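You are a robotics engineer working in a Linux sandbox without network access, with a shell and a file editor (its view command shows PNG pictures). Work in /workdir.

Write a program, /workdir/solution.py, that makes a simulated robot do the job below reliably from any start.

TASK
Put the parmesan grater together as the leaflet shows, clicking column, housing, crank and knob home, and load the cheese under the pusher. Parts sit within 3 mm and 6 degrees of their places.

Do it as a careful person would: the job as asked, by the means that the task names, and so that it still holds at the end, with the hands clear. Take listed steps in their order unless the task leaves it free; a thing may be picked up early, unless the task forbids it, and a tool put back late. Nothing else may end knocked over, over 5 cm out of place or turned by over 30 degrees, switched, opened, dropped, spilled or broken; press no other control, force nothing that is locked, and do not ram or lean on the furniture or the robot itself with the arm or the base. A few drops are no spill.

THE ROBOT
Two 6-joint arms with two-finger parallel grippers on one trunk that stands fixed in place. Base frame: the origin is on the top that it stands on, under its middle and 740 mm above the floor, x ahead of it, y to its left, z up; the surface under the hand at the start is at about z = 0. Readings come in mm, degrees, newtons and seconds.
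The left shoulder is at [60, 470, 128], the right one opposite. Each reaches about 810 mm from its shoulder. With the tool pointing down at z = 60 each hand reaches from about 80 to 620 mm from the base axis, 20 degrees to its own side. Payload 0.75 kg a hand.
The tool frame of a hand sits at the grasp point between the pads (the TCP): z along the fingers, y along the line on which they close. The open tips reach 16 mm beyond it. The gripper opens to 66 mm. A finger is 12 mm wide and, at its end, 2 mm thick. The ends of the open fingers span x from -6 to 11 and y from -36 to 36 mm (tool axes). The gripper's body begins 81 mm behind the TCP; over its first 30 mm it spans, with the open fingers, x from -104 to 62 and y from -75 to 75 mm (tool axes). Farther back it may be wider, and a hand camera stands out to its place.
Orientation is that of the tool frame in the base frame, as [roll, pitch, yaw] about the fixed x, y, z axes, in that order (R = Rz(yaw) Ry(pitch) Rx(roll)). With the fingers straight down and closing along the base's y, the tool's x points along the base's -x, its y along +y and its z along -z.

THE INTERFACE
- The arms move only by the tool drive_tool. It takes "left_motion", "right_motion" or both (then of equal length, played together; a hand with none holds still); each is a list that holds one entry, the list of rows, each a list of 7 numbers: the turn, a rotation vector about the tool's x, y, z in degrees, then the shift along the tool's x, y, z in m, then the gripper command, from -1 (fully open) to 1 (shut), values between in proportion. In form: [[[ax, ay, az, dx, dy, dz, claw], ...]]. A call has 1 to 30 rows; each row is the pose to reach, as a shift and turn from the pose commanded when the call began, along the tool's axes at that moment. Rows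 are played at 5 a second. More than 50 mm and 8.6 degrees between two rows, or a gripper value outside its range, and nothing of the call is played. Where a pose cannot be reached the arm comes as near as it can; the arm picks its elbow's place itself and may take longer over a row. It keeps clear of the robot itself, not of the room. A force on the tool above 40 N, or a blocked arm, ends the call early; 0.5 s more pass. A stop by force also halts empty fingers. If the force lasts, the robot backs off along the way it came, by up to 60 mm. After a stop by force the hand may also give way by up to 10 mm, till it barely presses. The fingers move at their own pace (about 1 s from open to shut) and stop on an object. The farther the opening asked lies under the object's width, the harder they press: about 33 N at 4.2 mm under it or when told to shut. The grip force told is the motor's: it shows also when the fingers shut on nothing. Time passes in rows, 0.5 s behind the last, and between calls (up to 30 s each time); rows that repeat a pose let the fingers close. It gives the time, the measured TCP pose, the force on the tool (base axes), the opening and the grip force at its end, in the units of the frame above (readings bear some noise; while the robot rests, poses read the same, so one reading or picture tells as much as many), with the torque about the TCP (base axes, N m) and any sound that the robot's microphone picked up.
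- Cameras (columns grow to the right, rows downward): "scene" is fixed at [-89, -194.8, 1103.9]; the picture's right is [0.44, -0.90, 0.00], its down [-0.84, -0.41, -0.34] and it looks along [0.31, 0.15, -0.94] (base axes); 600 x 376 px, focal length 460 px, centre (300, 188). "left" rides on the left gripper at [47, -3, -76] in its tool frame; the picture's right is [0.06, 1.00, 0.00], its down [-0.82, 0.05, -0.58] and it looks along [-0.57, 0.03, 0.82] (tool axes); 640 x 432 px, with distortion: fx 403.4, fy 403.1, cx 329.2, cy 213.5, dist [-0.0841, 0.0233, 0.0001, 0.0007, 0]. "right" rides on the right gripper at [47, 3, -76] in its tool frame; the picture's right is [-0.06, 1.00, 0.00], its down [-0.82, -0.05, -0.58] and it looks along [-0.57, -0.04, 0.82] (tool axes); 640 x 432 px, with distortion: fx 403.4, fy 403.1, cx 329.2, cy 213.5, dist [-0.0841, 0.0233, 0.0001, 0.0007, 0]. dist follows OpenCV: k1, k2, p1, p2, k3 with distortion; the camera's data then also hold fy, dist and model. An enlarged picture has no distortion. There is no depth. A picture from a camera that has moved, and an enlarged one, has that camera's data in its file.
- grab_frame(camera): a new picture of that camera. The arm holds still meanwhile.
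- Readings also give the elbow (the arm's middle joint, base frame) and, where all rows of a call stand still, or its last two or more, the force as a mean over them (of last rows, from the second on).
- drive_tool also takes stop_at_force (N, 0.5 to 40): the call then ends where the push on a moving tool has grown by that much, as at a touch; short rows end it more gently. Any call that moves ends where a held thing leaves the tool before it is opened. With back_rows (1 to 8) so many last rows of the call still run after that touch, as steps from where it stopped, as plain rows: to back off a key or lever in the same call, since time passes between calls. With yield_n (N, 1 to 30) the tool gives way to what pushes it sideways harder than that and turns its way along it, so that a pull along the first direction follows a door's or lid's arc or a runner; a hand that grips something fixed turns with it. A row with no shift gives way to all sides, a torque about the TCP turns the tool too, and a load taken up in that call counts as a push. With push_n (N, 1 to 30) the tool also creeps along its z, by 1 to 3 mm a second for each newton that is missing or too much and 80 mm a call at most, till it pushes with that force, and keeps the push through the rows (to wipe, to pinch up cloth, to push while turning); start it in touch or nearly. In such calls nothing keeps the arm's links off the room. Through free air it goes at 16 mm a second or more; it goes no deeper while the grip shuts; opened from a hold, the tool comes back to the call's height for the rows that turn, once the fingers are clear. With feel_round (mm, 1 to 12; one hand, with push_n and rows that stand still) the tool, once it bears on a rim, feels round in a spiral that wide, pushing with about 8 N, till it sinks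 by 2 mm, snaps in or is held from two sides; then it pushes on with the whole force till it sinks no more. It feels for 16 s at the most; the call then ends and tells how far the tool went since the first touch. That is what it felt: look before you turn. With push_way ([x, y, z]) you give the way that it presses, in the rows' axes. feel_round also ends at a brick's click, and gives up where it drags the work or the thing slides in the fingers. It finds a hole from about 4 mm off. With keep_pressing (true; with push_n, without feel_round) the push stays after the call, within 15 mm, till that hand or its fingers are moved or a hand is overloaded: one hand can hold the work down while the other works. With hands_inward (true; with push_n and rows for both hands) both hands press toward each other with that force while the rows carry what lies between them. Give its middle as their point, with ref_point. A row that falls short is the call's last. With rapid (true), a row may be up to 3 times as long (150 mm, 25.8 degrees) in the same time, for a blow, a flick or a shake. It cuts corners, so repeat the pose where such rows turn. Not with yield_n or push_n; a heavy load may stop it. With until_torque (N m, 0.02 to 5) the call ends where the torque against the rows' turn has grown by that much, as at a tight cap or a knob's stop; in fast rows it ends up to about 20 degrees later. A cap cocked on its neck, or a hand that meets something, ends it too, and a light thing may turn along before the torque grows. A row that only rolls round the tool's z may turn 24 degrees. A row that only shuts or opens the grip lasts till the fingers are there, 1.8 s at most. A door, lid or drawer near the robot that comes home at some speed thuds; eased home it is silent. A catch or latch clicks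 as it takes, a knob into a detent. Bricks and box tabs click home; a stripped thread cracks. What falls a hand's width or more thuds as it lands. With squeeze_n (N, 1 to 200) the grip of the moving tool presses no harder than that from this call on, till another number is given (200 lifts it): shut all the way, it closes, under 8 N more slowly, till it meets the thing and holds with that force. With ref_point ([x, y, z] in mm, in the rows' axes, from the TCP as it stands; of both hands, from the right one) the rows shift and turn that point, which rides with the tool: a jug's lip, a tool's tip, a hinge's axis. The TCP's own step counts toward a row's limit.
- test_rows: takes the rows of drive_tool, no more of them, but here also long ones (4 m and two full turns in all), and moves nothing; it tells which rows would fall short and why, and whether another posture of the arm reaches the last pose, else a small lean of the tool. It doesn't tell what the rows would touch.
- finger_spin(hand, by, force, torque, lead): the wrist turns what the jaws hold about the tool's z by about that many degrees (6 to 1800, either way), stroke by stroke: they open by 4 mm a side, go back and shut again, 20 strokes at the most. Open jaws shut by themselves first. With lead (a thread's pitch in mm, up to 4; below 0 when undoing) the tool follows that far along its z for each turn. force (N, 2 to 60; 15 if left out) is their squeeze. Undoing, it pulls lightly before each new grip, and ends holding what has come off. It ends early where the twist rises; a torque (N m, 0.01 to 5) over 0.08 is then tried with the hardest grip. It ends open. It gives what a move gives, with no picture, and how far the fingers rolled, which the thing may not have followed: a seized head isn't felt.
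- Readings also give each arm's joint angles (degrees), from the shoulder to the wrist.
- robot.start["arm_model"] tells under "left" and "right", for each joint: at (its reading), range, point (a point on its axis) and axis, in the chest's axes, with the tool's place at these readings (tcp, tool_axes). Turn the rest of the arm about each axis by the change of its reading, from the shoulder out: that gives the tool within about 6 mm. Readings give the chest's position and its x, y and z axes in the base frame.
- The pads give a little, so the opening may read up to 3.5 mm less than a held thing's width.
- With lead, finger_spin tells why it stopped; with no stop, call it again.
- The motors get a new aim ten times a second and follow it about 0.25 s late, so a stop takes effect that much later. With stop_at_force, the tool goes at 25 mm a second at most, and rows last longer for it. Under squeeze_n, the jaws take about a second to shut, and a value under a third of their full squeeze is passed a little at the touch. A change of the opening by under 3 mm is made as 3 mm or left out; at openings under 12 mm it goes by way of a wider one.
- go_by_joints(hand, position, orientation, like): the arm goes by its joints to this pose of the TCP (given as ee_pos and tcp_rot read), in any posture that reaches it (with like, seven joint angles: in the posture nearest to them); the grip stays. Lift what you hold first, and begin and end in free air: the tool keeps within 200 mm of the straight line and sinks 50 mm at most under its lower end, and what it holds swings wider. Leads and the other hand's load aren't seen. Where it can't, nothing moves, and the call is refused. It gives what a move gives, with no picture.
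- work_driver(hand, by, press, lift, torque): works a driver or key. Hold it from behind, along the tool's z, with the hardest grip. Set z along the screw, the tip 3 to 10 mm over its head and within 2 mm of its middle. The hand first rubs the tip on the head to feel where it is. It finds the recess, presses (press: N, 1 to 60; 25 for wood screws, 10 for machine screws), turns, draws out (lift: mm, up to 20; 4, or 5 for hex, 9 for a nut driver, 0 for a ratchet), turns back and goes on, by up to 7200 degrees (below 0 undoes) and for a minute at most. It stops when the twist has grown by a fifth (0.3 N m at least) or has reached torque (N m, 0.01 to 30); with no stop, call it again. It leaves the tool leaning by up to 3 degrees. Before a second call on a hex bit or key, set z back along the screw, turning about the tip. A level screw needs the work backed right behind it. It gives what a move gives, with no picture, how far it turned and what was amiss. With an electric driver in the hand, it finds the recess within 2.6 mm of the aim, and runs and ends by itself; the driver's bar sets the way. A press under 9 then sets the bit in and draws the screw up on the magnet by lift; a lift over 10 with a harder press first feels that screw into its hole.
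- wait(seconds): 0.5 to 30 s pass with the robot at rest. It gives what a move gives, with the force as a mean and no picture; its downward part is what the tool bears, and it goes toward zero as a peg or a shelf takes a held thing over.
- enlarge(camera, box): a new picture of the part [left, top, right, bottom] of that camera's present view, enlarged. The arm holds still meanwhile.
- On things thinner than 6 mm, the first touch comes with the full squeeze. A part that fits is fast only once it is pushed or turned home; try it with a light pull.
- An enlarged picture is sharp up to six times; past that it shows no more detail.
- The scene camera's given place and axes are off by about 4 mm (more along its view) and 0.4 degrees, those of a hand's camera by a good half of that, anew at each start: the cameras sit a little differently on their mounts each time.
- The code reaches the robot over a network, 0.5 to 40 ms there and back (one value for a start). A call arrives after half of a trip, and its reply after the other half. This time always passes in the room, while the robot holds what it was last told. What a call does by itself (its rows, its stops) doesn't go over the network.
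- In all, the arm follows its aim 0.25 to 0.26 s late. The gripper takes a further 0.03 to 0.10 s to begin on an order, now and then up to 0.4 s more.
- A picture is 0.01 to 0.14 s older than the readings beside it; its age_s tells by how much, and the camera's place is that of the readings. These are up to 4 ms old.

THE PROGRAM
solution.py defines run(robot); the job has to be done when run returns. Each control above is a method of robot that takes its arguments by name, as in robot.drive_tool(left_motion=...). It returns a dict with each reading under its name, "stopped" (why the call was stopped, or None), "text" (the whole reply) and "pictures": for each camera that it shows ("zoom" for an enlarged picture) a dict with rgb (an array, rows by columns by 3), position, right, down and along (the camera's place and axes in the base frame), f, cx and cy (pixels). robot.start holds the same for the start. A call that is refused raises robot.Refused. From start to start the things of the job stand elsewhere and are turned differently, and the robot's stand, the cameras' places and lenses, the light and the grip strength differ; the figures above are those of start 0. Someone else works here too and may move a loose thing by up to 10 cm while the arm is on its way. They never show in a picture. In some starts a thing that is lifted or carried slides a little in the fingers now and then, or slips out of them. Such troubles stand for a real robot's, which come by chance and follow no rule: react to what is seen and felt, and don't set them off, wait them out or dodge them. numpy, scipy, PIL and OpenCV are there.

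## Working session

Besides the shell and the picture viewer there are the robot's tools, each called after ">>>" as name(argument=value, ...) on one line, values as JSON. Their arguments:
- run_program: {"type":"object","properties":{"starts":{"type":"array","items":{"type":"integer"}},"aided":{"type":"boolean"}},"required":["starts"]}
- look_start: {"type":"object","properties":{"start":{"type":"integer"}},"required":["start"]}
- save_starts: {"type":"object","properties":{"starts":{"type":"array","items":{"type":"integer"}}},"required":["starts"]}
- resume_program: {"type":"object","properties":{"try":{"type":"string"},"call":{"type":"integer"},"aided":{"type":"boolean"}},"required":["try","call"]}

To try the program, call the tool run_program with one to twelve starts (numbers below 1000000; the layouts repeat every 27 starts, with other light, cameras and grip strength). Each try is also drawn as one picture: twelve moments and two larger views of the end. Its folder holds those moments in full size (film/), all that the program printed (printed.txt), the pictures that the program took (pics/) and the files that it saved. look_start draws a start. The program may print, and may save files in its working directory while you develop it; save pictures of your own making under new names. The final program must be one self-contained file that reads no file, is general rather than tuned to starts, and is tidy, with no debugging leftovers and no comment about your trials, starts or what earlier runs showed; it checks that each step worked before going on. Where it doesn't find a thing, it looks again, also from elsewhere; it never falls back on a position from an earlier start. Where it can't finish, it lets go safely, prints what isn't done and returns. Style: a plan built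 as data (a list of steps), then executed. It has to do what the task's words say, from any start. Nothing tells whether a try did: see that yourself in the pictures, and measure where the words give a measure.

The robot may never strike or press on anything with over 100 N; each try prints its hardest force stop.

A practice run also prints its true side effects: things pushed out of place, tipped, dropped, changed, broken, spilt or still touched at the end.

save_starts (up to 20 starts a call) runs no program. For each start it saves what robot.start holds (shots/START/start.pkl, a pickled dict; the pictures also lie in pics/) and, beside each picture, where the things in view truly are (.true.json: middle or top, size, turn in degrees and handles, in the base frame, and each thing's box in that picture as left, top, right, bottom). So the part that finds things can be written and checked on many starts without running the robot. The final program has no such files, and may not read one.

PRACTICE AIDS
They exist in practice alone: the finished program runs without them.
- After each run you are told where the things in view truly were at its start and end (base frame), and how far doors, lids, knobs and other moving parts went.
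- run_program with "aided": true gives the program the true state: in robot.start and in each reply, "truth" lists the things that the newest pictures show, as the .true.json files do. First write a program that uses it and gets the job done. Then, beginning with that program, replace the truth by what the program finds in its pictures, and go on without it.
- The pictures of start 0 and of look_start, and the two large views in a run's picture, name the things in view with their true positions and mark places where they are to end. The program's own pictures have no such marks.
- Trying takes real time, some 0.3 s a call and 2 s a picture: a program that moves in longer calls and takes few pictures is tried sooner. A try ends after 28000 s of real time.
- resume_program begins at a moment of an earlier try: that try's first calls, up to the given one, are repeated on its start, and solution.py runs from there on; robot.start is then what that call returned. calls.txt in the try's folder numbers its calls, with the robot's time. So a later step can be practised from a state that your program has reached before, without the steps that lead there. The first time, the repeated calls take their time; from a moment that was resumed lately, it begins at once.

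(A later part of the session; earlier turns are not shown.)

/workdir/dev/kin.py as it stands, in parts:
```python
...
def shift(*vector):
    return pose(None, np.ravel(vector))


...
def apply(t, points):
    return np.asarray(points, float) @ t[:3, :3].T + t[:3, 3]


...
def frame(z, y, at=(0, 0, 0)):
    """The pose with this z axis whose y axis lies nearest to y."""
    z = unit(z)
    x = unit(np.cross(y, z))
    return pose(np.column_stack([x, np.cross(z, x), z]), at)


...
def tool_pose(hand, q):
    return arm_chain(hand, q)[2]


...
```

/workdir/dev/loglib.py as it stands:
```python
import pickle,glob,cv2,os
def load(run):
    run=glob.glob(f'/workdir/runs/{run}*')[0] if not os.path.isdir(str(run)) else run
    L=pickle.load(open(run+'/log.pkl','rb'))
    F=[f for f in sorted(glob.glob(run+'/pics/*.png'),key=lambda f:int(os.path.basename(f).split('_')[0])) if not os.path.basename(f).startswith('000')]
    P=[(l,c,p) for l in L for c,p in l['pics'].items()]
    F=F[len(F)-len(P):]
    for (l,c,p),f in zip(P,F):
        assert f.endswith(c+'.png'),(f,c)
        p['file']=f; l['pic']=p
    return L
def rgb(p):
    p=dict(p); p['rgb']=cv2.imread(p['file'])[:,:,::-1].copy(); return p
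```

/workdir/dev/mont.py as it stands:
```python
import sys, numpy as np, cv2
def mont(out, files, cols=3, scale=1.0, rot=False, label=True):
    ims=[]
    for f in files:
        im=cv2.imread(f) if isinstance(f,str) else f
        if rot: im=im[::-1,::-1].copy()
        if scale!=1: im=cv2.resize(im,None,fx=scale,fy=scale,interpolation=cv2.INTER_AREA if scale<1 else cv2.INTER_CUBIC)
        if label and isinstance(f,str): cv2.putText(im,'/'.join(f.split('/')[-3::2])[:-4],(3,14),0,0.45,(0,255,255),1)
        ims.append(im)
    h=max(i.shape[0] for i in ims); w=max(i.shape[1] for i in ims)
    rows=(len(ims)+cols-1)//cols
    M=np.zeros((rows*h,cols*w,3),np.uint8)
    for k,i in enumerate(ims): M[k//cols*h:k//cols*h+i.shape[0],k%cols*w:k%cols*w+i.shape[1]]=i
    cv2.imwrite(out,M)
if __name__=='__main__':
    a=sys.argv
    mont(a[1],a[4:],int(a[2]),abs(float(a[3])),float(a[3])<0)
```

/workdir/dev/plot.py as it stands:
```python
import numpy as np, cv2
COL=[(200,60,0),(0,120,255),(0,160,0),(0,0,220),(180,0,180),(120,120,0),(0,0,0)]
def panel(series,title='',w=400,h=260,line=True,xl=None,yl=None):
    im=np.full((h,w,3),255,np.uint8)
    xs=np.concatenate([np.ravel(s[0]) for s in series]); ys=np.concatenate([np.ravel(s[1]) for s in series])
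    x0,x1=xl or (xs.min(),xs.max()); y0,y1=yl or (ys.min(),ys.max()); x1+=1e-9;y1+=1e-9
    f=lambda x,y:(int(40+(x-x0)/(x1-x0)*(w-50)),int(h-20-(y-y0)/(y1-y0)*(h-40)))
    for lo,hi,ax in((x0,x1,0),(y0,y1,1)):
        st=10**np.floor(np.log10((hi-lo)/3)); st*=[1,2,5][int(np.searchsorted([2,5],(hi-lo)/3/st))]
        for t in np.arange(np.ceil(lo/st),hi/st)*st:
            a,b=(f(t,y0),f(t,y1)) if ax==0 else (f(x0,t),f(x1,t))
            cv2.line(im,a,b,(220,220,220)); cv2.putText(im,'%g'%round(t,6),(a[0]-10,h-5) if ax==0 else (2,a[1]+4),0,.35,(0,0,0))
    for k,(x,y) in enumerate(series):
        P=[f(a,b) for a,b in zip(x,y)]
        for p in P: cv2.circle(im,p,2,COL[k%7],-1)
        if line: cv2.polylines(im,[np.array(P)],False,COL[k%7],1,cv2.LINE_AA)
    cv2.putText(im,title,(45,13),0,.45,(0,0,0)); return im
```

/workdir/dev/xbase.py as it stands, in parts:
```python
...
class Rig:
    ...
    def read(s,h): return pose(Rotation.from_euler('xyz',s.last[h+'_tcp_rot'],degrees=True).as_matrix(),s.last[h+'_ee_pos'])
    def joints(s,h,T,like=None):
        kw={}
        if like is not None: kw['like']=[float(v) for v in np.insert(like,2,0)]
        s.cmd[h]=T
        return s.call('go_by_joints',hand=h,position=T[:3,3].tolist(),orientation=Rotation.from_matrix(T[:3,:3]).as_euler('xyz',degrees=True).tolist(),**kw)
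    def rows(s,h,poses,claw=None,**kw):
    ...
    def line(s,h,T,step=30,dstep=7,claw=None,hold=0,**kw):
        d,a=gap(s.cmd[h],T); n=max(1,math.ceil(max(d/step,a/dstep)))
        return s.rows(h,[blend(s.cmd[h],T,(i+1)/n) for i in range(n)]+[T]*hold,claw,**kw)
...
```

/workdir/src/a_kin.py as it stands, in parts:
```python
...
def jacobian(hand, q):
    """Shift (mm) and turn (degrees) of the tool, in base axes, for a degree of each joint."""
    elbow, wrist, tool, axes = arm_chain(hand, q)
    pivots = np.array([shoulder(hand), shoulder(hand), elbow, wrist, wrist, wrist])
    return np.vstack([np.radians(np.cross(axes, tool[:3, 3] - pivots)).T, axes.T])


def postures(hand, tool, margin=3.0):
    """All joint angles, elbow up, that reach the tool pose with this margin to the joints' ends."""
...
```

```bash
                         64 * (1.5 + 2 * grain), L2gradient=True) > 0
        angle = np.arctan2(2 * (gx * gy).sum(2), (gx * gx - gy * gy).sum(2))
        lines = [edge & (np.cos(angle - np.float32(k * math.pi / 4)) > 0.75) for k in range(8)]
        return [cv2.convertScaleAbs(np.minimum(cv2.distanceTransform(
            np.uint8(~line), cv2.DIST_L2, 3), 64), alpha=4) for line in lines]

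    def edge_map(self, tolerance):
        """Nearness to an edge of each direction, less what clutter would give by chance."""
        level = int(np.clip(round(1.5 * math.log2(tolerance)), 0, 7))
        if level not in self.maps:
            width = 2 ** (level / 1.5)
            table = np.float32(np.exp(-np.arange(256) / 4 / (1.5 * width)))
            near = [cv2.LUT(distance, table) for distance in self.edge_distances]
            size = (int(8 * width) + 9,) * 2
            self.maps[level] = np.int8([120 * (m - 0.7 * cv2.blur(m, size)) for m in near]).ravel()
        return self.maps[level]

    @cached_property
    def colours(self):
        """For each colour's name, how much each pixel is of that colour (0 to 1)."""
        smooth = cv2.GaussianBlur(self.image, (0, 0), 1.0) + 4
        red, blue = np.log(smooth[..., 0] / smooth[..., 1]), np.log(smooth[..., 2] / smooth[..., 1])
        light = smooth.max(2)
        table = ramp(blue - red, 0.04, 0.1) * ramp(blue, -0.06, -0.02) * ramp(light, 45, 60)
        if table.mean() > 0.02:
            light = light * np.float32(150 / np.clip(np.percentile(light[table > 0], 70), 100, 220))
        green = ramp(red, -0.1, -0.2) * ramp(blue, -0.1, -0.2)
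        maps = {
            "table": table, "green": green,
            "red": ramp(red + blue, 0.1, 0.2) * ramp(red, 0.2, 0.3),
            "wood": ramp(red, 0.17, 0.24) * ramp(red + blue, 0.15, 0.05),
            "yellow": ramp(red + 0.6 * blue, -0.06, -0.11) * ramp(red, -0.1, 0) * ramp(light, 70, 100),
            "pale": ramp(red, 0.27, 0.2) * ramp(red, -0.06, -0.02) * ramp(light, 40, 60),
            "black": ramp(light, 85, 65) * ramp(red, 0.45, 0.3),
            "steel": np.maximum(green, ramp(red, 0.27, 0.2) * (1 - table))}
        return {name: np.uint8(100 * value) for name, value in maps.items()}

    def spots(self, poses, points):
        """Pixel indices of points (poses x 3 x points) of a thing at poses in the camera's frame."""
        return self.cells(*np.moveaxis(poses[:, :3, :3] @ points + poses[:, :3, 3:], 1, 0))

    def edge_match(self, poses, cells, across, tolerance):
        normals = poses[:, :2, :3] @ across
        bins = (np.arctan2(normals[:, 1], normals[:, 0]) * np.float32(8 / math.pi)
                + np.float32(16.5)).astype(np.int32) & 7
        return self.edge_map(tolerance)[bins * self.free.size + cells] / np.float32(100)

    def edges_near(self, pixels, normals, reach):
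        """Offsets and weights of the strongest edges along the normal of each pixel."""
        steps = np.arange(-int(reach) - 1, int(reach) + 2)
        grid = np.float32(pixels[:, None] + steps[:, None] * normals[:, None])
        gx, gy = (cv2.remap(g, grid, None, cv2.INTER_LINEAR) for g in self.gradients[:2])
        nx, ny = normals[:, 0, None, None], normals[:, 1, None, None]
        across = np.linalg.norm(gx * nx + gy * ny, axis=2)
        along = np.linalg.norm(gx * ny - gy * nx, axis=2)[:, 1:-1]
        before, here, after = across[:, :-2], across[:, 1:-1], across[:, 2:]
        strength = np.maximum(here - 2 * along - 1.2 * self.gradients[2], 0)
        strength *= (here > before) & (here >= after)
        offsets = steps[1:-1] + np.clip(
            0.5 * (before - after) / np.minimum(before - 2 * here + after, -1e-6), -1, 1)
        best = np.argsort(-strength, 1)[:, :3]
        strength = np.take_along_axis(strength, best, 1)
        return np.take_along_axis(offsets, best, 1), strength / (strength + 2.5)
EOF
cat > src/e_belief.py <<'EOF'


# ----------------------------------------------------------------------------------------------
# Belief: the arms' errors and the things' poses under one covariance, fitted to edges in pictures
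# ----------------------------------------------------------------------------------------------
def spread(millimetres, degrees):
    return np.concatenate([np.broadcast_to(millimetres, 3), np.broadcast_to(degrees, 3)]) * 1.0


JOINT_OFFSETS = np.array([1.0, 1.2, 1.5, 2.5, 2.5, 2.5])
JOINT_PLAY = np.array([0.1, 0.12, 0.15, 0.35, 0.25, 0.25])
RANDOM = np.random.default_rng(0)
# What a view shows of a thing: edge points and normals in the thing's frame, the thing's pose in
# the camera's frame, pixels to a millimetre, and the share of its edges that is in sight.
Sight = namedtuple("Sight", "points across relative scale share")


def play_kept(q, earlier):
    """How much of the joints' play is still the same after moving from the earlier angles."""
    return math.exp(-norm(q - earlier) / 40)


def pixel_motion(view, sight):
    """Pixels and normals of a sight, and each pixel's normal motion as the thing moves."""
    points = apply(sight.relative, sight.points)
    normals = unit((sight.across @ sight.relative[:3, :3].T)[:, :2])
    depth = -np.sum(normals * points[:, :2], 1) / points[:, 2]
    motion = view.f / points[:, 2:] * np.column_stack([normals, depth]) @ sight.relative[:3, :3]
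    return (view.pixels(points), normals,
            np.hstack([motion, np.radians(np.cross(sight.points, motion))]))


def small_moves(steps, centre):
    """Poses for rows of shift and turn, the turn being about a centre."""
    result = np.tile(np.eye(4, dtype=np.float32), (len(steps), 1, 1))
    result[:, :3, :3] = Rotation.from_rotvec(steps[:, 3:], degrees=True).as_matrix()
    result[:, :3, 3] = steps[:, :3] + centre - result[:, :3, :3] @ centre
    return result


class Belief:
    """Each entry is a pose or six joint angles. A thing's pose is relative to its holder."""

    def __init__(self, mounts):
        self.mean, self.holder, self.covariance = {}, {}, np.zeros((0, 0))
        for hand, mount in mounts.items():
            self.add((hand, "stand"), shift(shoulder(hand)), spread(3, 0.4))
            self.add((hand, "offsets"), np.zeros(6), JOINT_OFFSETS)
            self.add((hand, "mount"), mount, spread(2, 0.3))

    def copy(self):
        other = copy.copy(self)
        other.mean, other.holder = dict(self.mean), dict(self.holder)
        other.covariance = self.covariance.copy()
        return other

    def rows(self, key):
        first = 6 * list(self.mean).index(key)
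        return slice(first, first + 6)

    def drop(self, key):
        if key in self.mean:
            self.covariance = np.delete(np.delete(self.covariance, self.rows(key), 0),
                                        self.rows(key), 1)
            del self.mean[key]
            self.holder.pop(key, None)

    def add(self, key, mean, deviation):
        self.drop(key)
        self.mean[key] = mean
        self.covariance = np.pad(self.covariance, (0, 6))
        self.covariance[-6:, -6:] = np.diag(np.square(deviation))

    def put(self, name, where, deviation, holder=None, about=None):
        self.add(name, where, np.zeros(6))
        self.holder[name] = holder
        self.doubt(name, deviation, about)

    def doubt(self, name, deviation, about=None):
        """Allows for a thing's having moved, about its middle or about a frame on it."""
        root = adjoint(shift(SHAPES[name].middle) if about is None else about) * deviation
        self.covariance[self.rows(name), self.rows(name)] += root @ root.T

    def add_play(self, key, earlier, kept):
        self.add(key, kept * self.mean[earlier], np.zeros(6))
        self.covariance[-6:] = kept * self.covariance[self.rows(earlier)]
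        self.covariance[:, -6:] = kept * self.covariance[:, self.rows(earlier)]
        self.covariance[-6:, -6:] += np.diag(JOINT_PLAY ** 2 * (1 - kept ** 2))

    def stand(self, hand):
        return self.mean[hand, "stand"] @ shift(-shoulder(hand))

    def where(self, name, stances=None):
        """The pose of a thing or of a hand's tool."""
        if name in SIDE:
            q, _, play = stances[name]
            return self.stand(name) @ tool_pose(name, q + self.mean[name, "offsets"] + self.mean[play])
        holder = self.holder[name]
        return self.where(holder, stances) @ self.mean[name] if holder else self.mean[name]

    def camera(self, view):
        return self.where(view.hand, view.stances) @ self.mean[view.hand, "mount"]

    def motion(self, name, stances):
        """How a thing or a tool moves in the room with each entry of the belief."""
        result = np.zeros((6, len(self.covariance)))
        if name in SIDE:
            q, _, play = stances[name]
            q = q + self.mean[name, "offsets"]
            joints = adjoint(shift(tool_pose(name, q)[:3, 3])) @ jacobian(name, q)
            result[:, self.rows((name, "offsets"))] = result[:, self.rows(play)] = joints
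            result[:, self.rows((name, "stand"))] = adjoint(self.mean[name, "stand"])
        elif name:
            result = self.motion(self.holder[name], stances)
            result[:, self.rows(name)] = adjoint(self.where(name, stances))
        return result

    def seen_motion(self, view, name):
        """The same for a thing against a camera, in the thing's frame."""
        result = self.motion(name, view.stances) - self.motion(view.hand, view.stances)
        result[:, self.rows((view.hand, "mount"))] = -adjoint(self.camera(view))
        return adjoint(inverse(self.where(name, view.stances))) @ result

    def hidden(self, eye, points, stances, but=None):
        """Which points the grippers and the known things hide from the eye."""
        hidden = np.zeros(len(points), bool)
        shapes = {hand: gripper_shape(round(stances[hand].opening)) for hand in SIDE}
        shapes.update({name: SHAPES[name] for name in self.holder if name != but})
        for name, shape in shapes.items():
            if "board" not in name:
                into = inverse(self.where(name, stances))
                hidden |= shape.hides(apply(into, eye), apply(into, points), 0.5)
        return hidden

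    def sight(self, view, name, most=320):
        camera, where = self.camera(view), self.where(name, view.stances)
        relative = inverse(camera) @ where
        points, across, _ = SHAPES[name].edges(inverse(relative)[:3, 3], most)
        seen = apply(relative, points)
        pixels = view.pixels(seen)
        keep = (seen[:, 2] > 25) & np.all((pixels > 4) & (pixels + 5 < view.free.shape[::-1]), 1)
        keep[keep] = ~self.hidden(camera[:3, 3], apply(where, points[keep]), view.stances, name)
        scale = view.f / np.median(seen[keep, 2]) if keep.any() else 1.0
        return Sight(points[keep], across[keep], relative, scale, keep.sum() / max(len(keep), 1))

    def set_from(self, prior, change):
        for i, (key, mean) in enumerate(prior.items()):
            step = change[6 * i:6 * i + 6]
            if mean.ndim == 1:
                self.mean[key] = mean + step
            else:
                centre = SHAPES[key].middle if key in SHAPES else np.zeros(3)
                moved = centre + step[:3] + np.cross(np.radians(step[3:]), centre)
                self.mean[key] = mean @ pose(turn(step[3:]), moved) @ shift(-centre)

    def seek(self, view, name):
        """The change of the belief that best lays a thing on a picture, found by sampling."""
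        sight, middle = self.sight(view, name, 200), SHAPES[name].middle
        centred = adjoint(shift(-middle)) @ self.seen_motion(view, name)
        covariance = centred @ self.covariance @ centred.T + 1e-6 * np.eye(6)
        root = np.linalg.cholesky(covariance)
        motion = pixel_motion(view, sight)[2] @ adjoint(shift(middle)) @ root
        effects, axes = np.linalg.eigh(motion.T @ motion / len(motion))
        effects, root = np.sqrt(np.maximum(effects, 1e-9)), root @ axes
        finest = math.sqrt(sight.scale)
        if effects.max() < 0.7 * finest:
            return np.zeros(len(self.covariance))
        points, across = np.float32(sight.points.T), np.float32(sight.across.T)
        draws = RANDOM.normal(size=(3000, 6)) * np.linspace(0, 1.8, 3000)[:, None] ** 0.7
        for tolerance, kept in zip(np.geomspace(max(min(effects.max() / 2.5, 9 * finest), finest),
                                                finest, 8), (60, 40, 30, 20, 12, 8, 4, 1)):
            poses = np.float32(sight.relative) @ small_moves(draws @ root.T, middle)
            match = view.edge_match(poses, view.spots(poses, points), across, tolerance)
            score = match.sum(1) / (match.shape[1] + 15) - 0.003 * np.sum(draws ** 2, 1)
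            best = draws[np.argsort(-score)[:kept]]
            steps = RANDOM.normal(size=(800, 6)) * np.minimum(0.6, 0.6 * tolerance / effects)
            draws = np.vstack([best, best[np.arange(800) % kept] + steps])
        return self.covariance @ centred.T @ np.linalg.solve(covariance, root @ best[0])

    def fit(self, pairs, change=None, widths=(2.0, 1.0)):
        """An iterated Kalman update from the edges of (view, thing) pairs."""
        prior, size = dict(self.mean), len(self.covariance)
        change = np.zeros(size) if change is None else change
        posterior = self.covariance
        for width in widths:
            self.set_from(prior, change)
            terms = []
            for view, name in pairs:
                sight = self.sight(view, name)
                if len(sight.points) > 8:
                    pixels, normals, motion = pixel_motion(view, sight)
                    grain, moves = math.sqrt(max(sight.scale, 1)), self.seen_motion(view, name)
                    offsets, weights = view.edges_near(pixels, normals, 2.5 * width * grain + 1)
                    offsets = offsets + (motion @ moves @ change)[:, None]
                    worth = min(1.0, 40 * math.sqrt(sight.share) / len(pixels))
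                    terms.append((moves, motion / grain, offsets / grain, weights, worth))
            for sigma in width * np.array([1.0, 0.85, 0.7, 0.6, 0.55]):
                information, pull = np.zeros((size, size)), np.zeros(size)
                for moves, motion, offsets, weights, worth in terms:
                    errors = offsets - (motion @ (moves @ change))[:, None]
                    odds = weights * np.exp(-0.5 * (errors / sigma) ** 2)
                    odds *= worth / sigma ** 2 / (odds.sum(1, keepdims=True) + 0.15)
                    information += moves.T @ (motion.T * odds.sum(1) @ motion) @ moves
                    pull += moves.T @ (motion.T @ np.sum(odds * offsets, 1))
                posterior = np.linalg.solve(np.eye(size) + self.covariance @ information,
                                            self.covariance)
                change = posterior @ pull
        self.set_from(prior, change)
        self.covariance = (posterior + posterior.T) / 2

    def support(self, view, name):
        """The share of a thing's edges in sight that the picture bears out, and how many those are."""
        sight = self.sight(view, name)
        if len(sight.points) < 12:
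            return 0.0, 0.0
        grain = math.sqrt(max(sight.scale, 1))
        offsets, weights = view.edges_near(*pixel_motion(view, sight)[:2], 2 * grain + 1)
        found = ramp(weights, 0.05, 0.3) * ramp(np.abs(offsets) / grain, 1.5, 0.6)
        return float(found.max(1).mean()), sight.share

    def tint(self, view, name):
        """The share of a thing's faces in sight that has its colour."""
        camera, where = self.camera(view), self.where(name, view.stances)
        points = apply(where, SHAPES[name].face_points(apply(inverse(where), camera[:3, 3])))
        points = points[~self.hidden(camera[:3, 3], points, view.stances, name)]
        cells = view.cells(*apply(inverse(camera), points).T)
        cells = cells[view.free.ravel()[cells] > 0]
        return (view.colours[COLOURS[name]].ravel()[cells].sum() / 100 + 2.4) / (len(cells) + 3)
EOF
cat > src/f_search.py <<'EOF'


# ----------------------------------------------------------------------------------------------
# Finding a thing in pictures, wherever and however it lies
# ----------------------------------------------------------------------------------------------
TABLE = np.array([[20.0, -640.0], [700.0, 640.0]])
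# Where a thing's colour is sure to show, if not at its middle: point, colour, slack in mm.
MARKS = {"drum": ((0, 0, 93), "green", 22), "crank": ((0, 0, 10), "black", 0),
         "hopper": ((0, 0, 16), "red", 22), "housing": ((0, 0, 59), "pale", 10),
         "leaflet": ((0, -75, 30), "pale", 20), "wide board": ((0, 0, 6), "wood", 50),
         "small board": ((0, 0, 6), "wood", 50)}
# Its own directions that point up in the ways that a thing can rest.
UPS = np.array([Z, Z, Z, Z, X, -X, Y, -Y, -Z])


def upright(up):
    """A rotation that turns this direction of a thing upward."""
    return frame(up, Y if abs(up[1]) < 0.9 else X)[:3, :3].T


def guesses(belief, views, name, region, count):
    """Random resting poses that put the thing where the views show its colour."""
    shape = SHAPES[name]
    mark, colour, slack = MARKS.get(name, (shape.middle, COLOURS[name], 0))
    yaws = Rotation.from_euler("z", RANDOM.uniform(0, 360, (1800, 1)), degrees=True).as_matrix()
    if name in LANDMARKS:
        turns, step, heights = yaws, 10.0, [mark[2]]
    else:
        turns = yaws @ np.array([upright(up) for up in UPS])[np.arange(1800) % len(UPS)]
        turns = np.vstack([turns, Rotation.random(1200, RANDOM).as_matrix()])
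        step = min(7.0, shape.radius / 5)
        heights = np.arange(8, min(shape.radius + 28, 90), step)
    grid = np.stack(np.meshgrid(*(np.arange(a, b, step) for a, b in region.T), heights), -1)
    grid = np.float32(grid.reshape(-1, 3))
    votes, voters = np.zeros(len(grid)), np.zeros(len(grid))
    for view in views:
        camera = belief.camera(view)
        scale = view.f / max(camera[2, 3], 150)
        paint = cv2.blur(view.colours[colour] * view.free, (int(6 * scale) + 1,) * 2)
        around = cv2.blur(view.colours[colour], (int(3 * shape.radius * scale),) * 2)
        paint = cv2.dilate(paint, np.ones((int(2 * slack * scale) + 1,) * 2, np.uint8))
        cells = view.cells(*apply(inverse(camera), grid).T)
        free = view.free.ravel()[cells]
        votes += free * ramp(paint.ravel()[cells], 20.0, 60.0) * ramp(around.ravel()[cells], 120.0, 60.0)
        voters += free
    odds = (votes / (voters + 0.25)) ** 8
    if odds.max() < 0.003:
        return np.zeros((0, 4, 4), np.float32)
    spots = grid[RANDOM.choice(len(grid), 4 * count, p=odds / odds.sum())]
    choice = RANDOM.integers(len(turns), size=len(spots))
    lowest = spots[:, 2] + (turns[:, 2] @ (shape.corners - mark).T).min(1)[choice]
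    keep = np.flatnonzero((lowest > -4) & (lowest < 24))[:count]
    poses = np.tile(np.eye(4, dtype=np.float32), (len(keep), 1, 1))
    poses[:, :3, :3] = turns[choice[keep]]
    poses[:, :3, 3] = spots[keep] - poses[:, :3, :3] @ mark
    poses[:, :2, 3] += RANDOM.uniform(-step / 2, step / 2, (len(keep), 2))
    return poses


def likeness(eyes, name, poses, tolerance, stride=1):
    """How well a thing at each pose matches the views' edges and colours (tolerance in mm)."""
    shape = SHAPES[name]
    total, count = np.zeros(len(poses)), np.full(len(poses), 18.0 / stride)
    middles = poses[:, :3, :3] @ np.float32(shape.middle) + poses[:, :3, 3]
    templates = shape.templates[..., ::stride]
    for view, camera in eyes:
        seen = apply(inverse(camera), middles)
        half = np.array(view.free.shape[::-1]) / 2
        outside = (np.abs(view.pixels(seen) - half) - half).max(1) * seen[:, 2] / view.f
        i = np.flatnonzero((seen[:, 2] > 40) & (outside < 0.6 * shape.radius))
        if len(i):
            toward = np.einsum("nj,njk->nk", np.float32(camera[:3, 3]) - middles[i], poses[i, :3, :3])
            nearest = (toward @ Shape.DIRECTIONS.T).argmax(1)
            points, across, inner, outer = np.moveaxis(templates[nearest], 1, 0)
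            relative = np.float32(inverse(camera)) @ poses[i]
            free, paint = view.free.ravel(), view.colours[COLOURS[name]].ravel()
            on, inner, outer = (view.spots(relative, group) for group in
                                (points, inner[..., ::2], outer[..., ::2]))
            match = view.edge_match(relative, on, across, tolerance * view.f / np.median(seen[i, 2]))
            total[i] += ((match * free[on]).sum(1) - 0.012 * ((100 - paint[inner]) * free[inner]).sum(1)
                         - 0.004 * (paint[outer] * free[outer]).sum(1))
            count[i] += free[on].sum(1)
    return total / count


def distinct(poses, scores, middle, apart, most):
    """Indices of the best poses that differ from each other in place or by 25 degrees."""
    order = np.argsort(-scores)[:40 * most]
    places, turns = poses[order, :3, :3] @ middle + poses[order, :3, 3], poses[order, :3, :3]
    left, chosen = np.ones(len(order), bool), []
    while left.any() and len(chosen) < most:
        i = left.argmax()
        chosen.append(order[i])
        left &= ((np.linalg.norm(places - places[i], axis=1) > apart)
                 | (turns.reshape(-1, 9) @ turns[i].ravel() < 2.81))
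    return chosen


def candidates(belief, views, name, region=TABLE, count=24000):
    """The few poses of a thing that match the views best, climbed to from random guesses."""
    shape, eyes = SHAPES[name], [(view, belief.camera(view)) for view in views]
    poses = guesses(belief, views, name, region, count)
    if not len(poses):
        return []
    coarse = float(np.clip(shape.radius / 9, 3.5, 12))
    freedom = spread([1, 1, 0.2], [0.2, 0.2, 1]) if name in LANDMARKS else np.ones(6)
    flips = small_moves(np.array([spread(0, way) for way in (
        0 * Z, 90 * Z, 180 * Z, -90 * Z, 180 * X, 180 * Y)]), shape.middle)
    scores = likeness(eyes, name, poses, coarse, stride=2)
    for tolerance, most in zip(np.geomspace(coarse, 1.5, 6), (200, 80, 30, 4, 12, 6)):
        poses = poses[distinct(poses, scores, shape.middle, 2 * coarse, most)]
        if most == 4:
            poses = (poses[:, None] @ flips[:4 if name in LANDMARKS else 6]).reshape(-1, 4, 4)
        for size in (1.0, 0.6, 0.35):
            steps = RANDOM.normal(size=(len(poses), 14 if most > 50 else 40, 6))
            steps *= size * tolerance * spread(0.8, 75 / shape.radius) * freedom
            steps[:, 0] = 0
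            tries = np.repeat(poses, steps.shape[1], 0) @ small_moves(steps.reshape(-1, 6), shape.middle)
            scores = likeness(eyes, name, tries, tolerance).reshape(len(poses), -1)
            poses = tries[scores.argmax(1) + steps.shape[1] * np.arange(len(poses))]
            scores = scores.max(1)
    return [pose(Rotation.from_matrix(poses[i, :3, :3]).as_matrix(), poses[i, :3, 3])
            for i in np.argsort(-scores) if scores[i] > 0.7 * scores.max()]


def evidence(belief, views, name):
    """How far the views together bear out a thing's edges and colour (0 to 1)."""
    total, weight = 0.0, 0.08
    for view in views:
        support, share = belief.support(view, name)
        if share:
            total += share * support * ramp(belief.tint(view, name), 0.1, 0.6)
            weight += share
    return total / weight


def levelled(where):
    return frame(Z, where[:3, 1], [*where[:2, 3], 0])


def found_in(belief, views, name, region=TABLE, count=24000):
    """The evidence for a thing's best pose in the views, and the belief that has it there."""
    best = 0.0, belief
    for where in candidates(belief, views, name, region, count):
        trial = belief.copy()
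        if name in LANDMARKS:
            trial.put(name, levelled(where), spread([20, 20, 0.1], [0.03, 0.03, 5]))
            for view in sorted(views, key=lambda view: -trial.sight(view, name).share):
                trial = tracked_in(trial, view, name)[1]
        else:
            trial.put(name, where, spread(15, 10))
            trial.fit([(view, name) for view in views])
        best = max(best, (evidence(trial, views, name), trial), key=lambda item: item[0])
    return best


def tracked_in(belief, view, name, least=0.45):
    """Whether a view shows a thing about where it is believed (None: out of sight), and the
    belief that has learnt from it."""
    sight = belief.sight(view, name, 200)
    if sight.share < 0.15 or len(sight.points) < 12:
        return None, belief
    trial = belief.copy()
    trial.fit([(view, name)], trial.seek(view, name))
    if trial.support(view, name)[0] * ramp(trial.tint(view, name), 0.1, 0.6) < least:
        return False, belief
    return True, trial
EOF
cat > dev/lib.py <<'EOF'
import os; os.environ['OMP_NUM_THREADS']=os.environ['OPENBLAS_NUM_THREADS']='1'
import sys,glob,time,pickle,json
sys.path.insert(0,'/workdir/dev')
for f in sorted(glob.glob('/workdir/src/*.py')): exec(compile(open(f).read(),f,'exec'))
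cv2.setNumThreads(1)
from loglib import load,rgb
from mont import mont
from plot import panel
np.set_printoptions(precision=2,suppress=True,linewidth=170,legacy='1.25')
TRUE={'grater base':'base','grater column':'column','grater housing':'housing','grating drum':'drum','grater hopper':'hopper','cheese pusher':'pusher','parmesan chunk':'cheese','grater crank':'crank','grater knob':'knob','cheese bowl':'bowl','wide parts board':'wide board','small parts board':'small board','leaflet':'leaflet'}
def draw(B,v,scale=1,names=None,text=''):
    im=cv2.resize(np.clip(v.image[:,:,::-1],0,255).astype(np.uint8),None,fx=scale,fy=scale,interpolation=cv2.INTER_CUBIC)
    for n in names or B.holder:
        s=B.sight(v,n,400)
        for x,y in (v.pixels(apply(s.relative,s.points))+0.5)*scale-0.5: cv2.circle(im,(int(x*16),int(y*16)),10,(0,255,0),-1,cv2.LINE_AA,4)
    cv2.putText(im,text,(3,16),0,0.55,(0,255,255),1)
    return im
def survey(run):
    run=glob.glob(f'/workdir/runs/{run}')[0]
    st=pickle.load(open(run+'/start.pkl','rb')) if os.path.exists(run+'/start.pkl') else pickle.load(open('/workdir/shots/%s/start.pkl'%run.split('start')[-1],'rb'))
    L=load(run)
    M={h:inverse(tool_pose(h,np.delete(st['arm_model'][h]['at'],2)))@camera_pose(st['pictures'][h]) for h in SIDE}
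    G={h:white_balance(st['pictures'][h]) for h in SIDE}
    B=Belief(M); B.add('none',np.zeros(6),JOINT_PLAY); V=[]; truth={}
    for l in L:
        for t in l['r'].get('truth',[]):
            if t['name'] in TRUE: truth[TRUE[t['name']]]=t
        if 'pic' in l and l['kw']['camera']!='scene':
            h=l['kw']['camera']; q=min(postures(h,camera_pose(l['pic'])@inverse(M[h]),-5),key=lambda q:abs(q-l['q'][h]).sum())
            if l['name']=='grab_frame': key=('play',l['n'])
            v=View(rgb(l['pic']),h,{h:Stance(q,66,key),OTHER[h]:Stance(l['q'][OTHER[h]],66,'none')},G[h],M[h]); v.l=l; V.append(v)
    return B,V,truth
EOF
cat > dev/s1.py <<'EOF'
from lib import *
for st in sys.argv[1:]:
    B,V,truth=survey(f'007_start{st}'); out=[]
    for v in V: B.add(v.stances[v.hand].play,np.zeros(6),JOINT_PLAY)
    t=time.time(); e,B=found_in(B,V[:1],'base',count=6000); out.append('base %.2f %.0fs'%(e,time.time()-t))
    for v in V[1:]:
        ok,B=tracked_in(B,v,'base'); out[-1]+={None:'.',True:'+',False:'-'}[ok]
    for n in ['small board','wide board','leaflet','bowl','drum','cheese','housing','hopper','column','pusher','crank','knob']:
        W=V[:4] if n in('small board','bowl','drum','cheese') else V[4:]
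        t=time.time(); e,B2=found_in(B,V if n=='leaflet' else W,n,count=6000 if n in LANDMARKS else 24000)
        d=norm(apply(B2.where(n),SHAPES[n].middle)-truth[n]['centre']) if n in B2.holder and n in truth else -1
        if e>0.35: B=B2
        out.append('%s %.2f d%.0f %.0fs'%(n[:5],e,d,time.time()-t))
    print(st,'|'.join(out),flush=True)
    pickle.dump((B.mean,B.holder,B.covariance),open(f'dev/b{st}.pkl','wb'))
    mont(f'pics/s{st}.png',[draw(B,v) for v in V],3,1)
EOF
python dev/s1.py 1
```

```text
1 base 0.73 0s+..+.++..+|small 0.85 d9 1s|wide  0.89 d573 1s|leafl 0.51 d112 1s|bowl 0.74 d7 1s|drum 0.58 d6 1s|chees 0.71 d6 1s|housi 0.63 d7 1s|hoppe 0.56 d2 1s|colum 0.67 d5 1s|pushe 0.73 d5 1s|crank 0.58 d761 1s|knob 0.70 d9 1s
```

```bash
cd /workdir && python - <<'EOF'
s=open('dev/s1.py').read()
s=s.replace("V if n=='leaflet' else W,n,count","V if n=='leaflet' else W,n,np.array([[400,-250],[700,350]] if n=='leaflet' else [[20,50],[700,640]] if W[0].hand=='left' else [[20,-640],[700,50]]),count")
open('dev/s1.py','w').write(s)
EOF
(python dev/s1.py 1 3 4 5 7 13 > /tmp/a &  python dev/s1.py 14 15 16 18 19 23 > /tmp/b; wait); cat /tmp/a /tmp/b
```

```text
1 base 0.73 0s+..+.++..+|small 0.85 d9 1s|wide  0.73 d417 1s|leafl 0.41 d108 1s|bowl 0.73 d7 1s|drum 0.58 d6 1s|chees 0.72 d5 1s|housi 0.60 d4 1s|hoppe 0.53 d5 1s|colum 0.66 d4 1s|pushe 0.59 d5 1s|crank 0.55 d145 1s|knob 0.52 d15 1s
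3 base 0.71 0s++++.++...|small 0.86 d8 1s|wide  0.86 d397 1s|leafl 0.64 d9 1s|bowl 0.64 d2 0s|drum 0.54 d3 0s|chees 0.58 d4 1s|housi 0.75 d3 1s|hoppe 0.68 d7 1s|colum 0.75 d3 0s|pushe 0.62 d2 0s|crank 0.46 d489 0s|knob 0.67 d1 1s
4 base 0.72 0s++++.++...|small 0.87 d8 0s|wide  0.81 d395 1s|leafl 0.46 d17 1s|bowl 0.70 d1 1s|drum 0.58 d3 0s|chees 0.73 d2 0s|housi 0.72 d4 1s|hoppe 0.73 d6 1s|colum 0.64 d5 0s|pushe 0.71 d5 1s|crank 0.62 d131 0s|knob 0.64 d3 1s
5 base 0.72 0s+..+.++..+|small 0.84 d8 0s|wide  0.83 d7 1s|leafl 0.61 d9 1s|bowl 0.67 d1 1s|drum 0.65 d1 1s|chees 0.68 d5 0s|housi 0.77 d3 1s|hoppe 0.65 d3 1s|colum 0.72 d17 1s|pushe 0.67 d2 1s|crank 0.67 d4 0s|knob 0.72 d4 1s
7 base 0.64 0s+..+.++..+|small 0.16 d241 1s|wide  0.84 d11 1s|leafl 0.48 d14 1s|bowl 0.47 d11 1s|drum 0.36 d7 1s|chees 0.48 d12 0s|housi 0.67 d9 1s|hoppe 0.69 d9 1s|colum 0.73 d18 1s|pushe 0.67 d9 1s|crank 0.63 d9 0s|knob 0.65 d9 1s
13 base 0.72 0s+..+.++..+|small 0.83 d10 1s|wide  0.80 d9 1s|leafl 0.67 d12 1s|bowl 0.67 d5 1s|drum 0.60 d1 0s|chees 0.49 d3 0s|housi 0.54 d9 0s|hoppe 0.67 d8 1s|colum 0.71 d14 1s|pushe 0.72 d6 1s|crank 0.81 d544 0s|knob 0.70 d7 1s
14 base 0.63 0s++++.++...|small 0.82 d9 1s|wide  0.74 d399 2s|leafl 0.72 d16 1s|bowl 0.53 d12 1s|drum 0.48 d9 1s|chees 0.66 d11 1s|housi 0.62 d13 1s|hoppe 0.43 d231 1s|colum 0.64 d15 1s|pushe 0.56 d19 1s|crank 0.58 d189 1s|knob 0.62 d215 1s
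15 base 0.66 0s++++.++...|small 0.81 d8 1s|wide  0.82 d8 1s|leafl 0.59 d20 1s|bowl 0.68 d5 0s|drum 0.57 d4 0s|chees 0.43 d5 0s|housi 0.70 d4 1s|hoppe 0.71 d7 1s|colum 0.68 d13 1s|pushe 0.63 d5 1s|crank 0.58 d4 0s|knob 0.81 d7 1s
16 base 0.76 0s+..+.++..+|small 0.78 d11 1s|wide  0.80 d6 1s|leafl 0.66 d13 1s|bowl 0.67 d8 1s|drum 0.61 d7 1s|chees 0.74 d9 1s|housi 0.80 d2 1s|hoppe 0.73 d3 1s|colum 0.76 d4 1s|pushe 0.62 d5 1s|crank 0.57 d3 0s|knob 0.74 d3 1s
18 base 0.76 0s+..+.++..+|small 0.80 d14 1s|wide  0.88 d10 1s|leafl 0.69 d8 1s|bowl 0.66 d12 1s|drum 0.65 d12 1s|chees 0.73 d14 0s|housi 0.55 d11 0s|hoppe 0.67 d8 1s|colum 0.82 d17 1s|pushe 0.78 d8 1s|crank 0.71 d6 0s|knob 0.68 d9 1s
19 base 0.75 0s++++.++...|small 0.82 d9 0s|wide  0.82 d9 1s|leafl 0.44 d61 1s|bowl 0.69 d8 0s|drum 0.57 d7 0s|chees 0.64 d10 1s|housi 0.70 d10 1s|hoppe 0.71 d9 1s|colum 0.74 d15 1s|pushe 0.72 d7 1s|crank 0.58 d195 0s|knob 0.64 d7 1s
23 base 0.75 0s++++.++...|small 0.83 d7 0s|wide  0.85 d397 1s|leafl 0.40 d54 1s|bowl 0.66 d2 0s|drum 0.56 d3 0s|chees 0.69 d3 0s|housi 0.43 d16 1s|hoppe 0.51 d14 1s|colum 0.59 d9 1s|pushe 0.56 d7 1s|crank 0.63 d9 1s|knob 0.70 d294 1s
```

View /workdir/pics/s19.png

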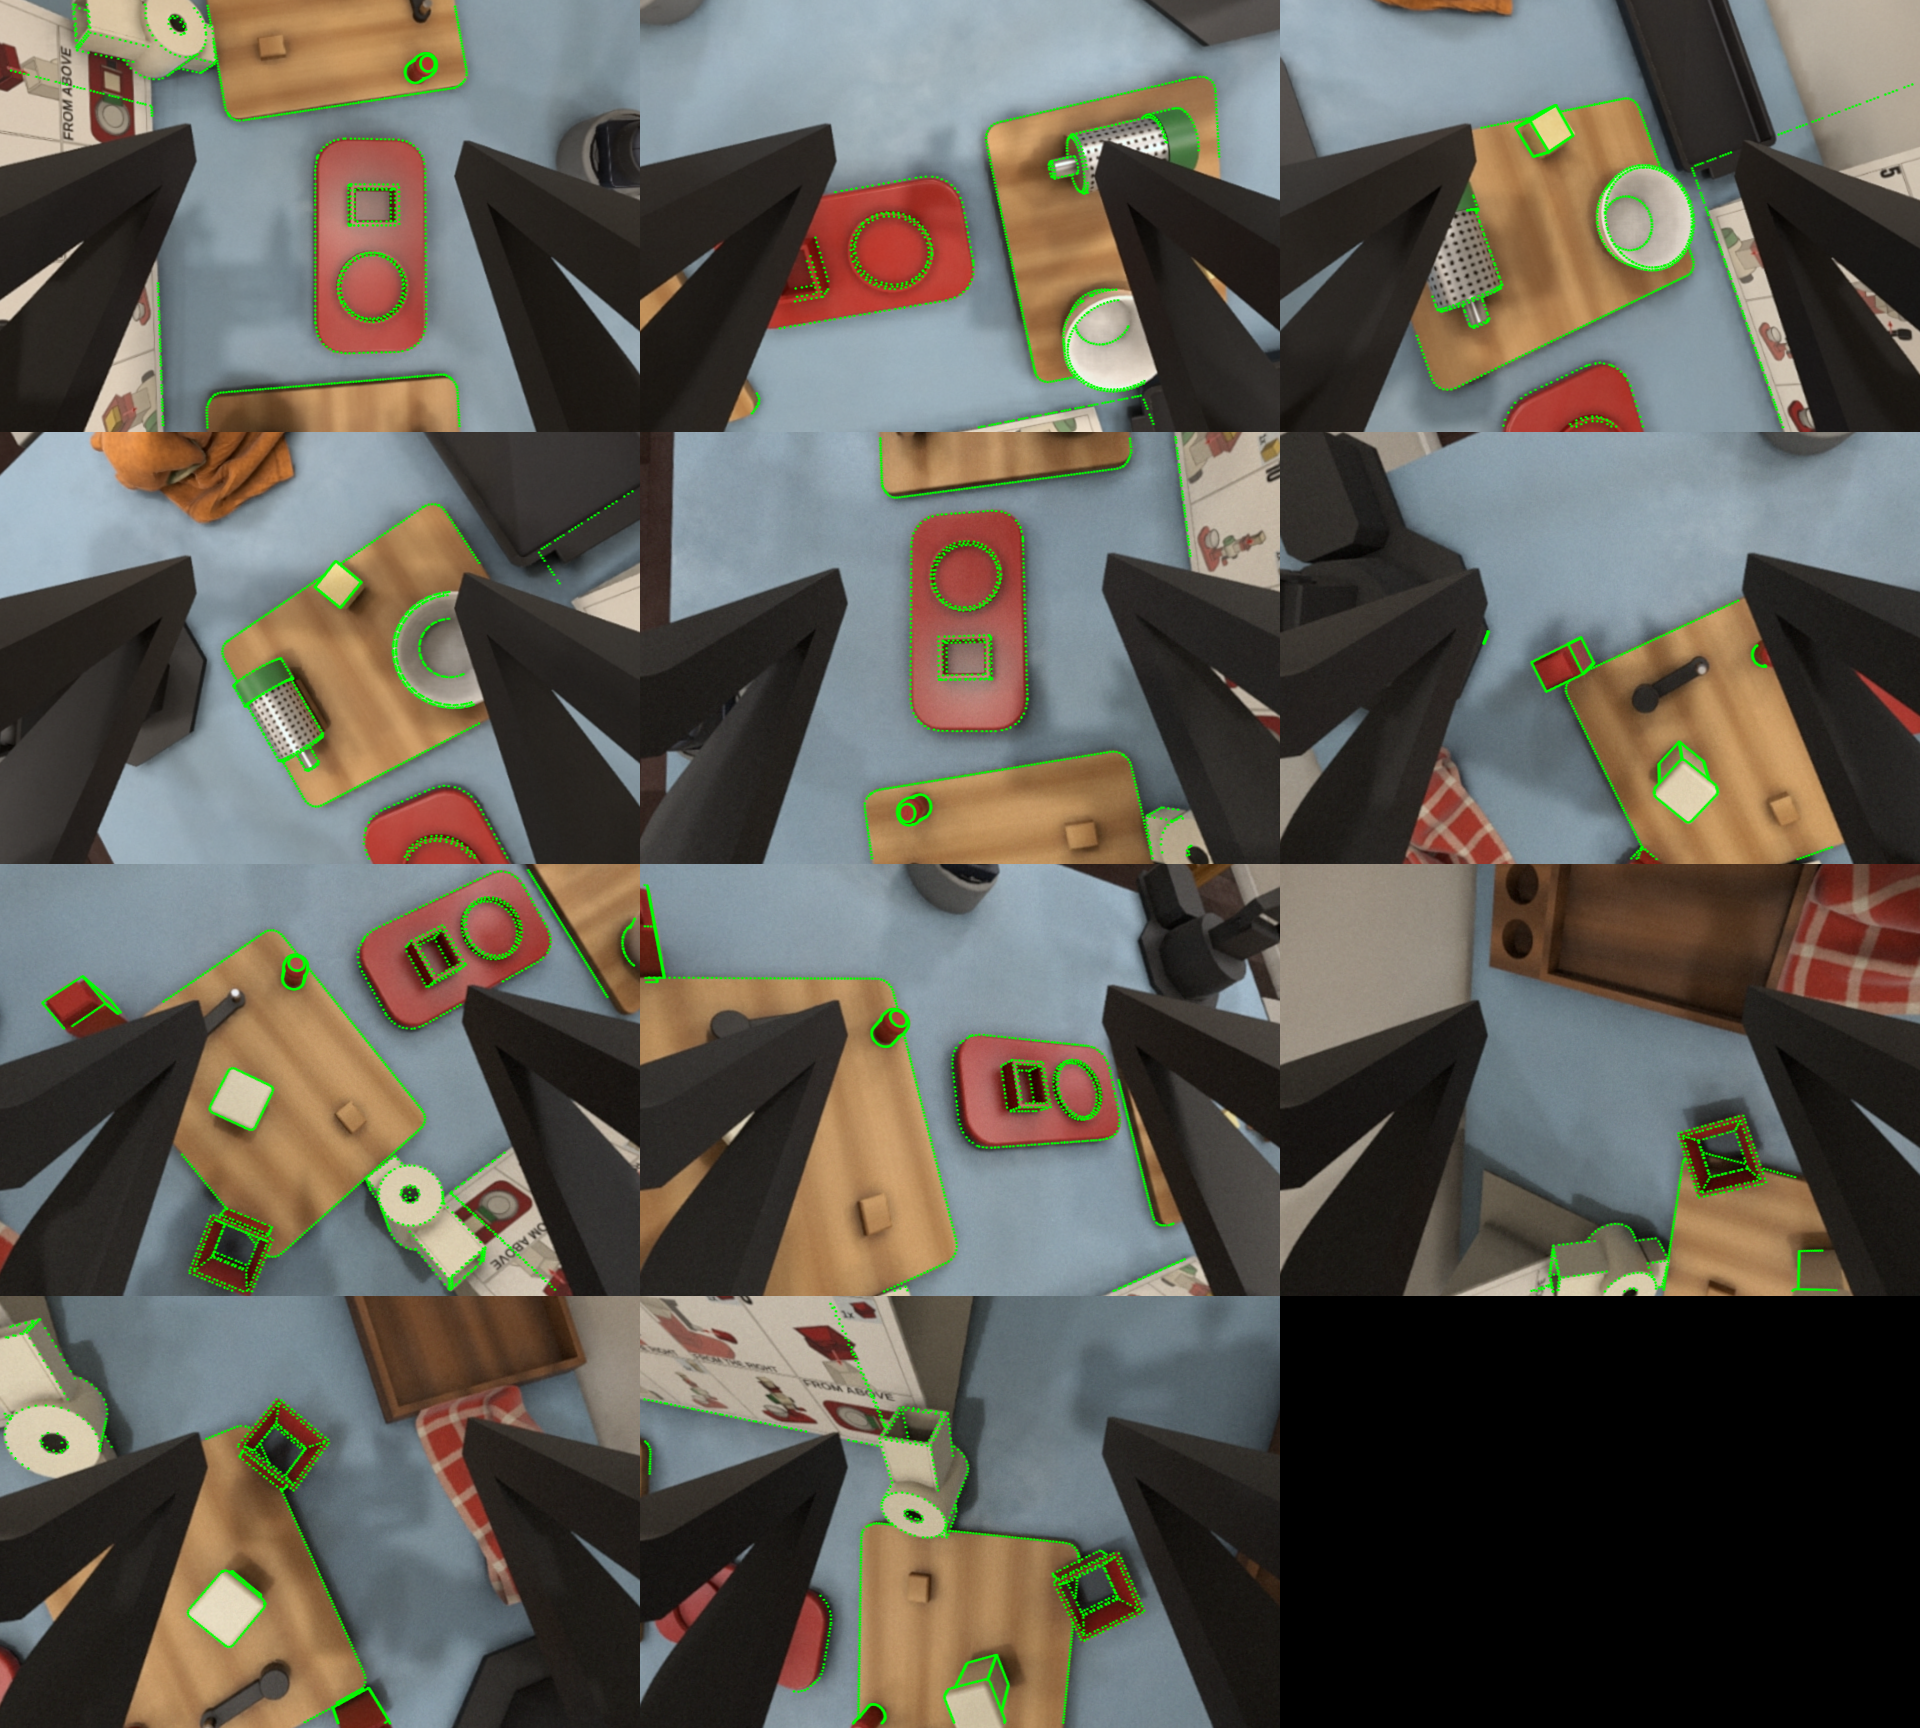

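```bash
cd /workdir && cat > dev/t10.py <<'EOF'
from lib import *
S=[[] for j in range(6)]
for run in ('006_start0','006_start9','008_start1','008_start2','005'):
    L=load(run); h='right'; D=[];T=[]
    for l in L:
        if l['name']=='drive_tool' and len(l['kw'])>1: break
        if l['name']=='drive_tool' and h+'_motion' in l['kw']:
            ik=lambda T:min(postures(h,T,-5),key=lambda q:abs(q-l['q'][h]).sum())
            q=ik(l['tool'][h]); J=jacobian(h,q)
            T.append(np.degrees(J[:3].T)@np.array(l['r'][h+'_ft_force'])/1000+J[3:].T@l['r'][h+'_torque']); D.append(q-ik(l['cmd'][h]))
    D,T=np.array(D),np.array(T)
    print(run,[tuple(np.polyfit(T[:,j],D[:,j],1).round(2)) for j in range(6)])
    for j in range(6): S[j].append((T[:,j],D[:,j]))
mont('pics/m.png',[panel(s,'q%d: lag vs torque'%(j+1),420,260,False) for j,s in enumerate(S)],3)
EOF
rm -f pics/m.png; python dev/t10.py
```

```text
006_start0 [(0.22, -0.03), (0.34, 0.52), (0.24, 0.57), (-0.28, -0.05), (-0.04, 0.05), (1.78, 0.05)]
006_start9 [(0.21, -0.09), (0.35, 0.57), (0.23, 0.51), (-0.35, -0.03), (0.09, 0.07), (1.88, -0.01)]
008_start1 [(0.41, 0.02), (0.39, 0.93), (0.16, 0.57), (0.36, -0.17), (0.18, 0.17), (1.96, 0.04)]
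008_start2 [(0.39, 0.05), (0.43, 0.95), (0.15, 0.57), (0.57, -0.19), (0.16, 0.1), (2.14, 0.08)]
005 [(0.43, -0.11), (-0.32, 0.72), (0.18, 0.59), (-0.07, -0.03), (-0.02, -0.13), (3.5, 0.02)]
```

View /workdir/pics/m.png

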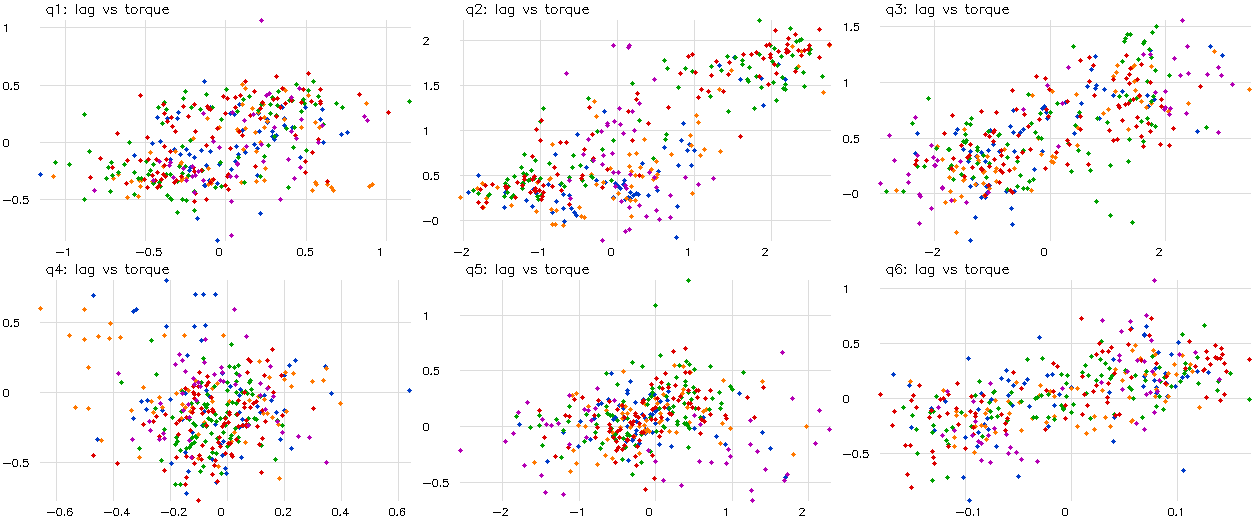

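```bash
cd /workdir && cat > dev/x4.py <<'EOF'
PARK=[5,-15,90,0,100,0]
def main(R):
    R.joints('left',tool_pose('left',PARK),PARK)
    h='right'
    for z in ([0,0,-1],[0,0.5,-.866],[-.5,0,-.866]):
        T=frame(z,[1,0,0] if z[0]==0 else Y,[190,-30,60])
        q0=[q for q in postures(h,T) if q[4]>0][0]
        R.joints(h,shift(0,0,120)@T,q0)
        T=shift(0,0,-22)@T
        R.line(h,T,step=15,claw=1,hold=3)
        for k in range(22):
            T=shift(0,0,-2)@T; r=R.rows(h,[T,T,T],tag='down')
            if r['right_mean force'][2]>22 or r['stopped']: break
        for d in (X,Y):
            for a in (2,4,6,3,0,-3,-6,-3,0):
                R.rows(h,[shift(a*d)@T]*3,tag='side')
        R.line(h,shift(0,0,150)@T,step=15)
EOF
cat dev/kin.py dev/xbase.py dev/x4.py > solution.py
cat > dev/t10.py <<'EOF'
from lib import *
S=[[] for j in range(9)]
L=load('010'); h='right'; D=[];T=[];Zs=[]
for l in L:
    if l['tag']:
        ik=lambda T:min(postures(h,T,-5),key=lambda q:abs(q-l['q'][h]).sum())
        q=ik(l['tool'][h]); J=jacobian(h,q); F=np.array(l['r'][h+'_ft_force'])
        T.append(np.degrees(J[:3].T)@F/1000+J[3:].T@l['r'][h+'_torque']); D.append(q-ik(l['cmd'][h])); Zs.append([*apply(l['tool'][h],[2,0,16]),*l['r'][h+'_mean force'],l['cmd'][h][2,3]])
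    elif D:
        D,T,Zs=np.array(D),np.array(T),np.array(Zs)
        print([tuple(np.polyfit(T[:,j],D[:,j],1).round(2)) for j in range(6)])
        for j in range(6): S[j].append((T[:,j],D[:,j]))
        S[6].append((Zs[:,5],Zs[:,2])); S[7].append((Zs[:,6],Zs[:,5])); S[8].append((Zs[:,3],Zs[:,4]))
        D=[];T=[];Zs=[]
mont('pics/m.png',[panel(s,(['q%d: lag vs torque'%(j+1) for j in range(6)]+['tip z vs Fz','Fz vs cmd z','Fy vs Fx'])[j],420,260) for j,s in enumerate(S)],3)
EOF
```

```text
(no output)
```

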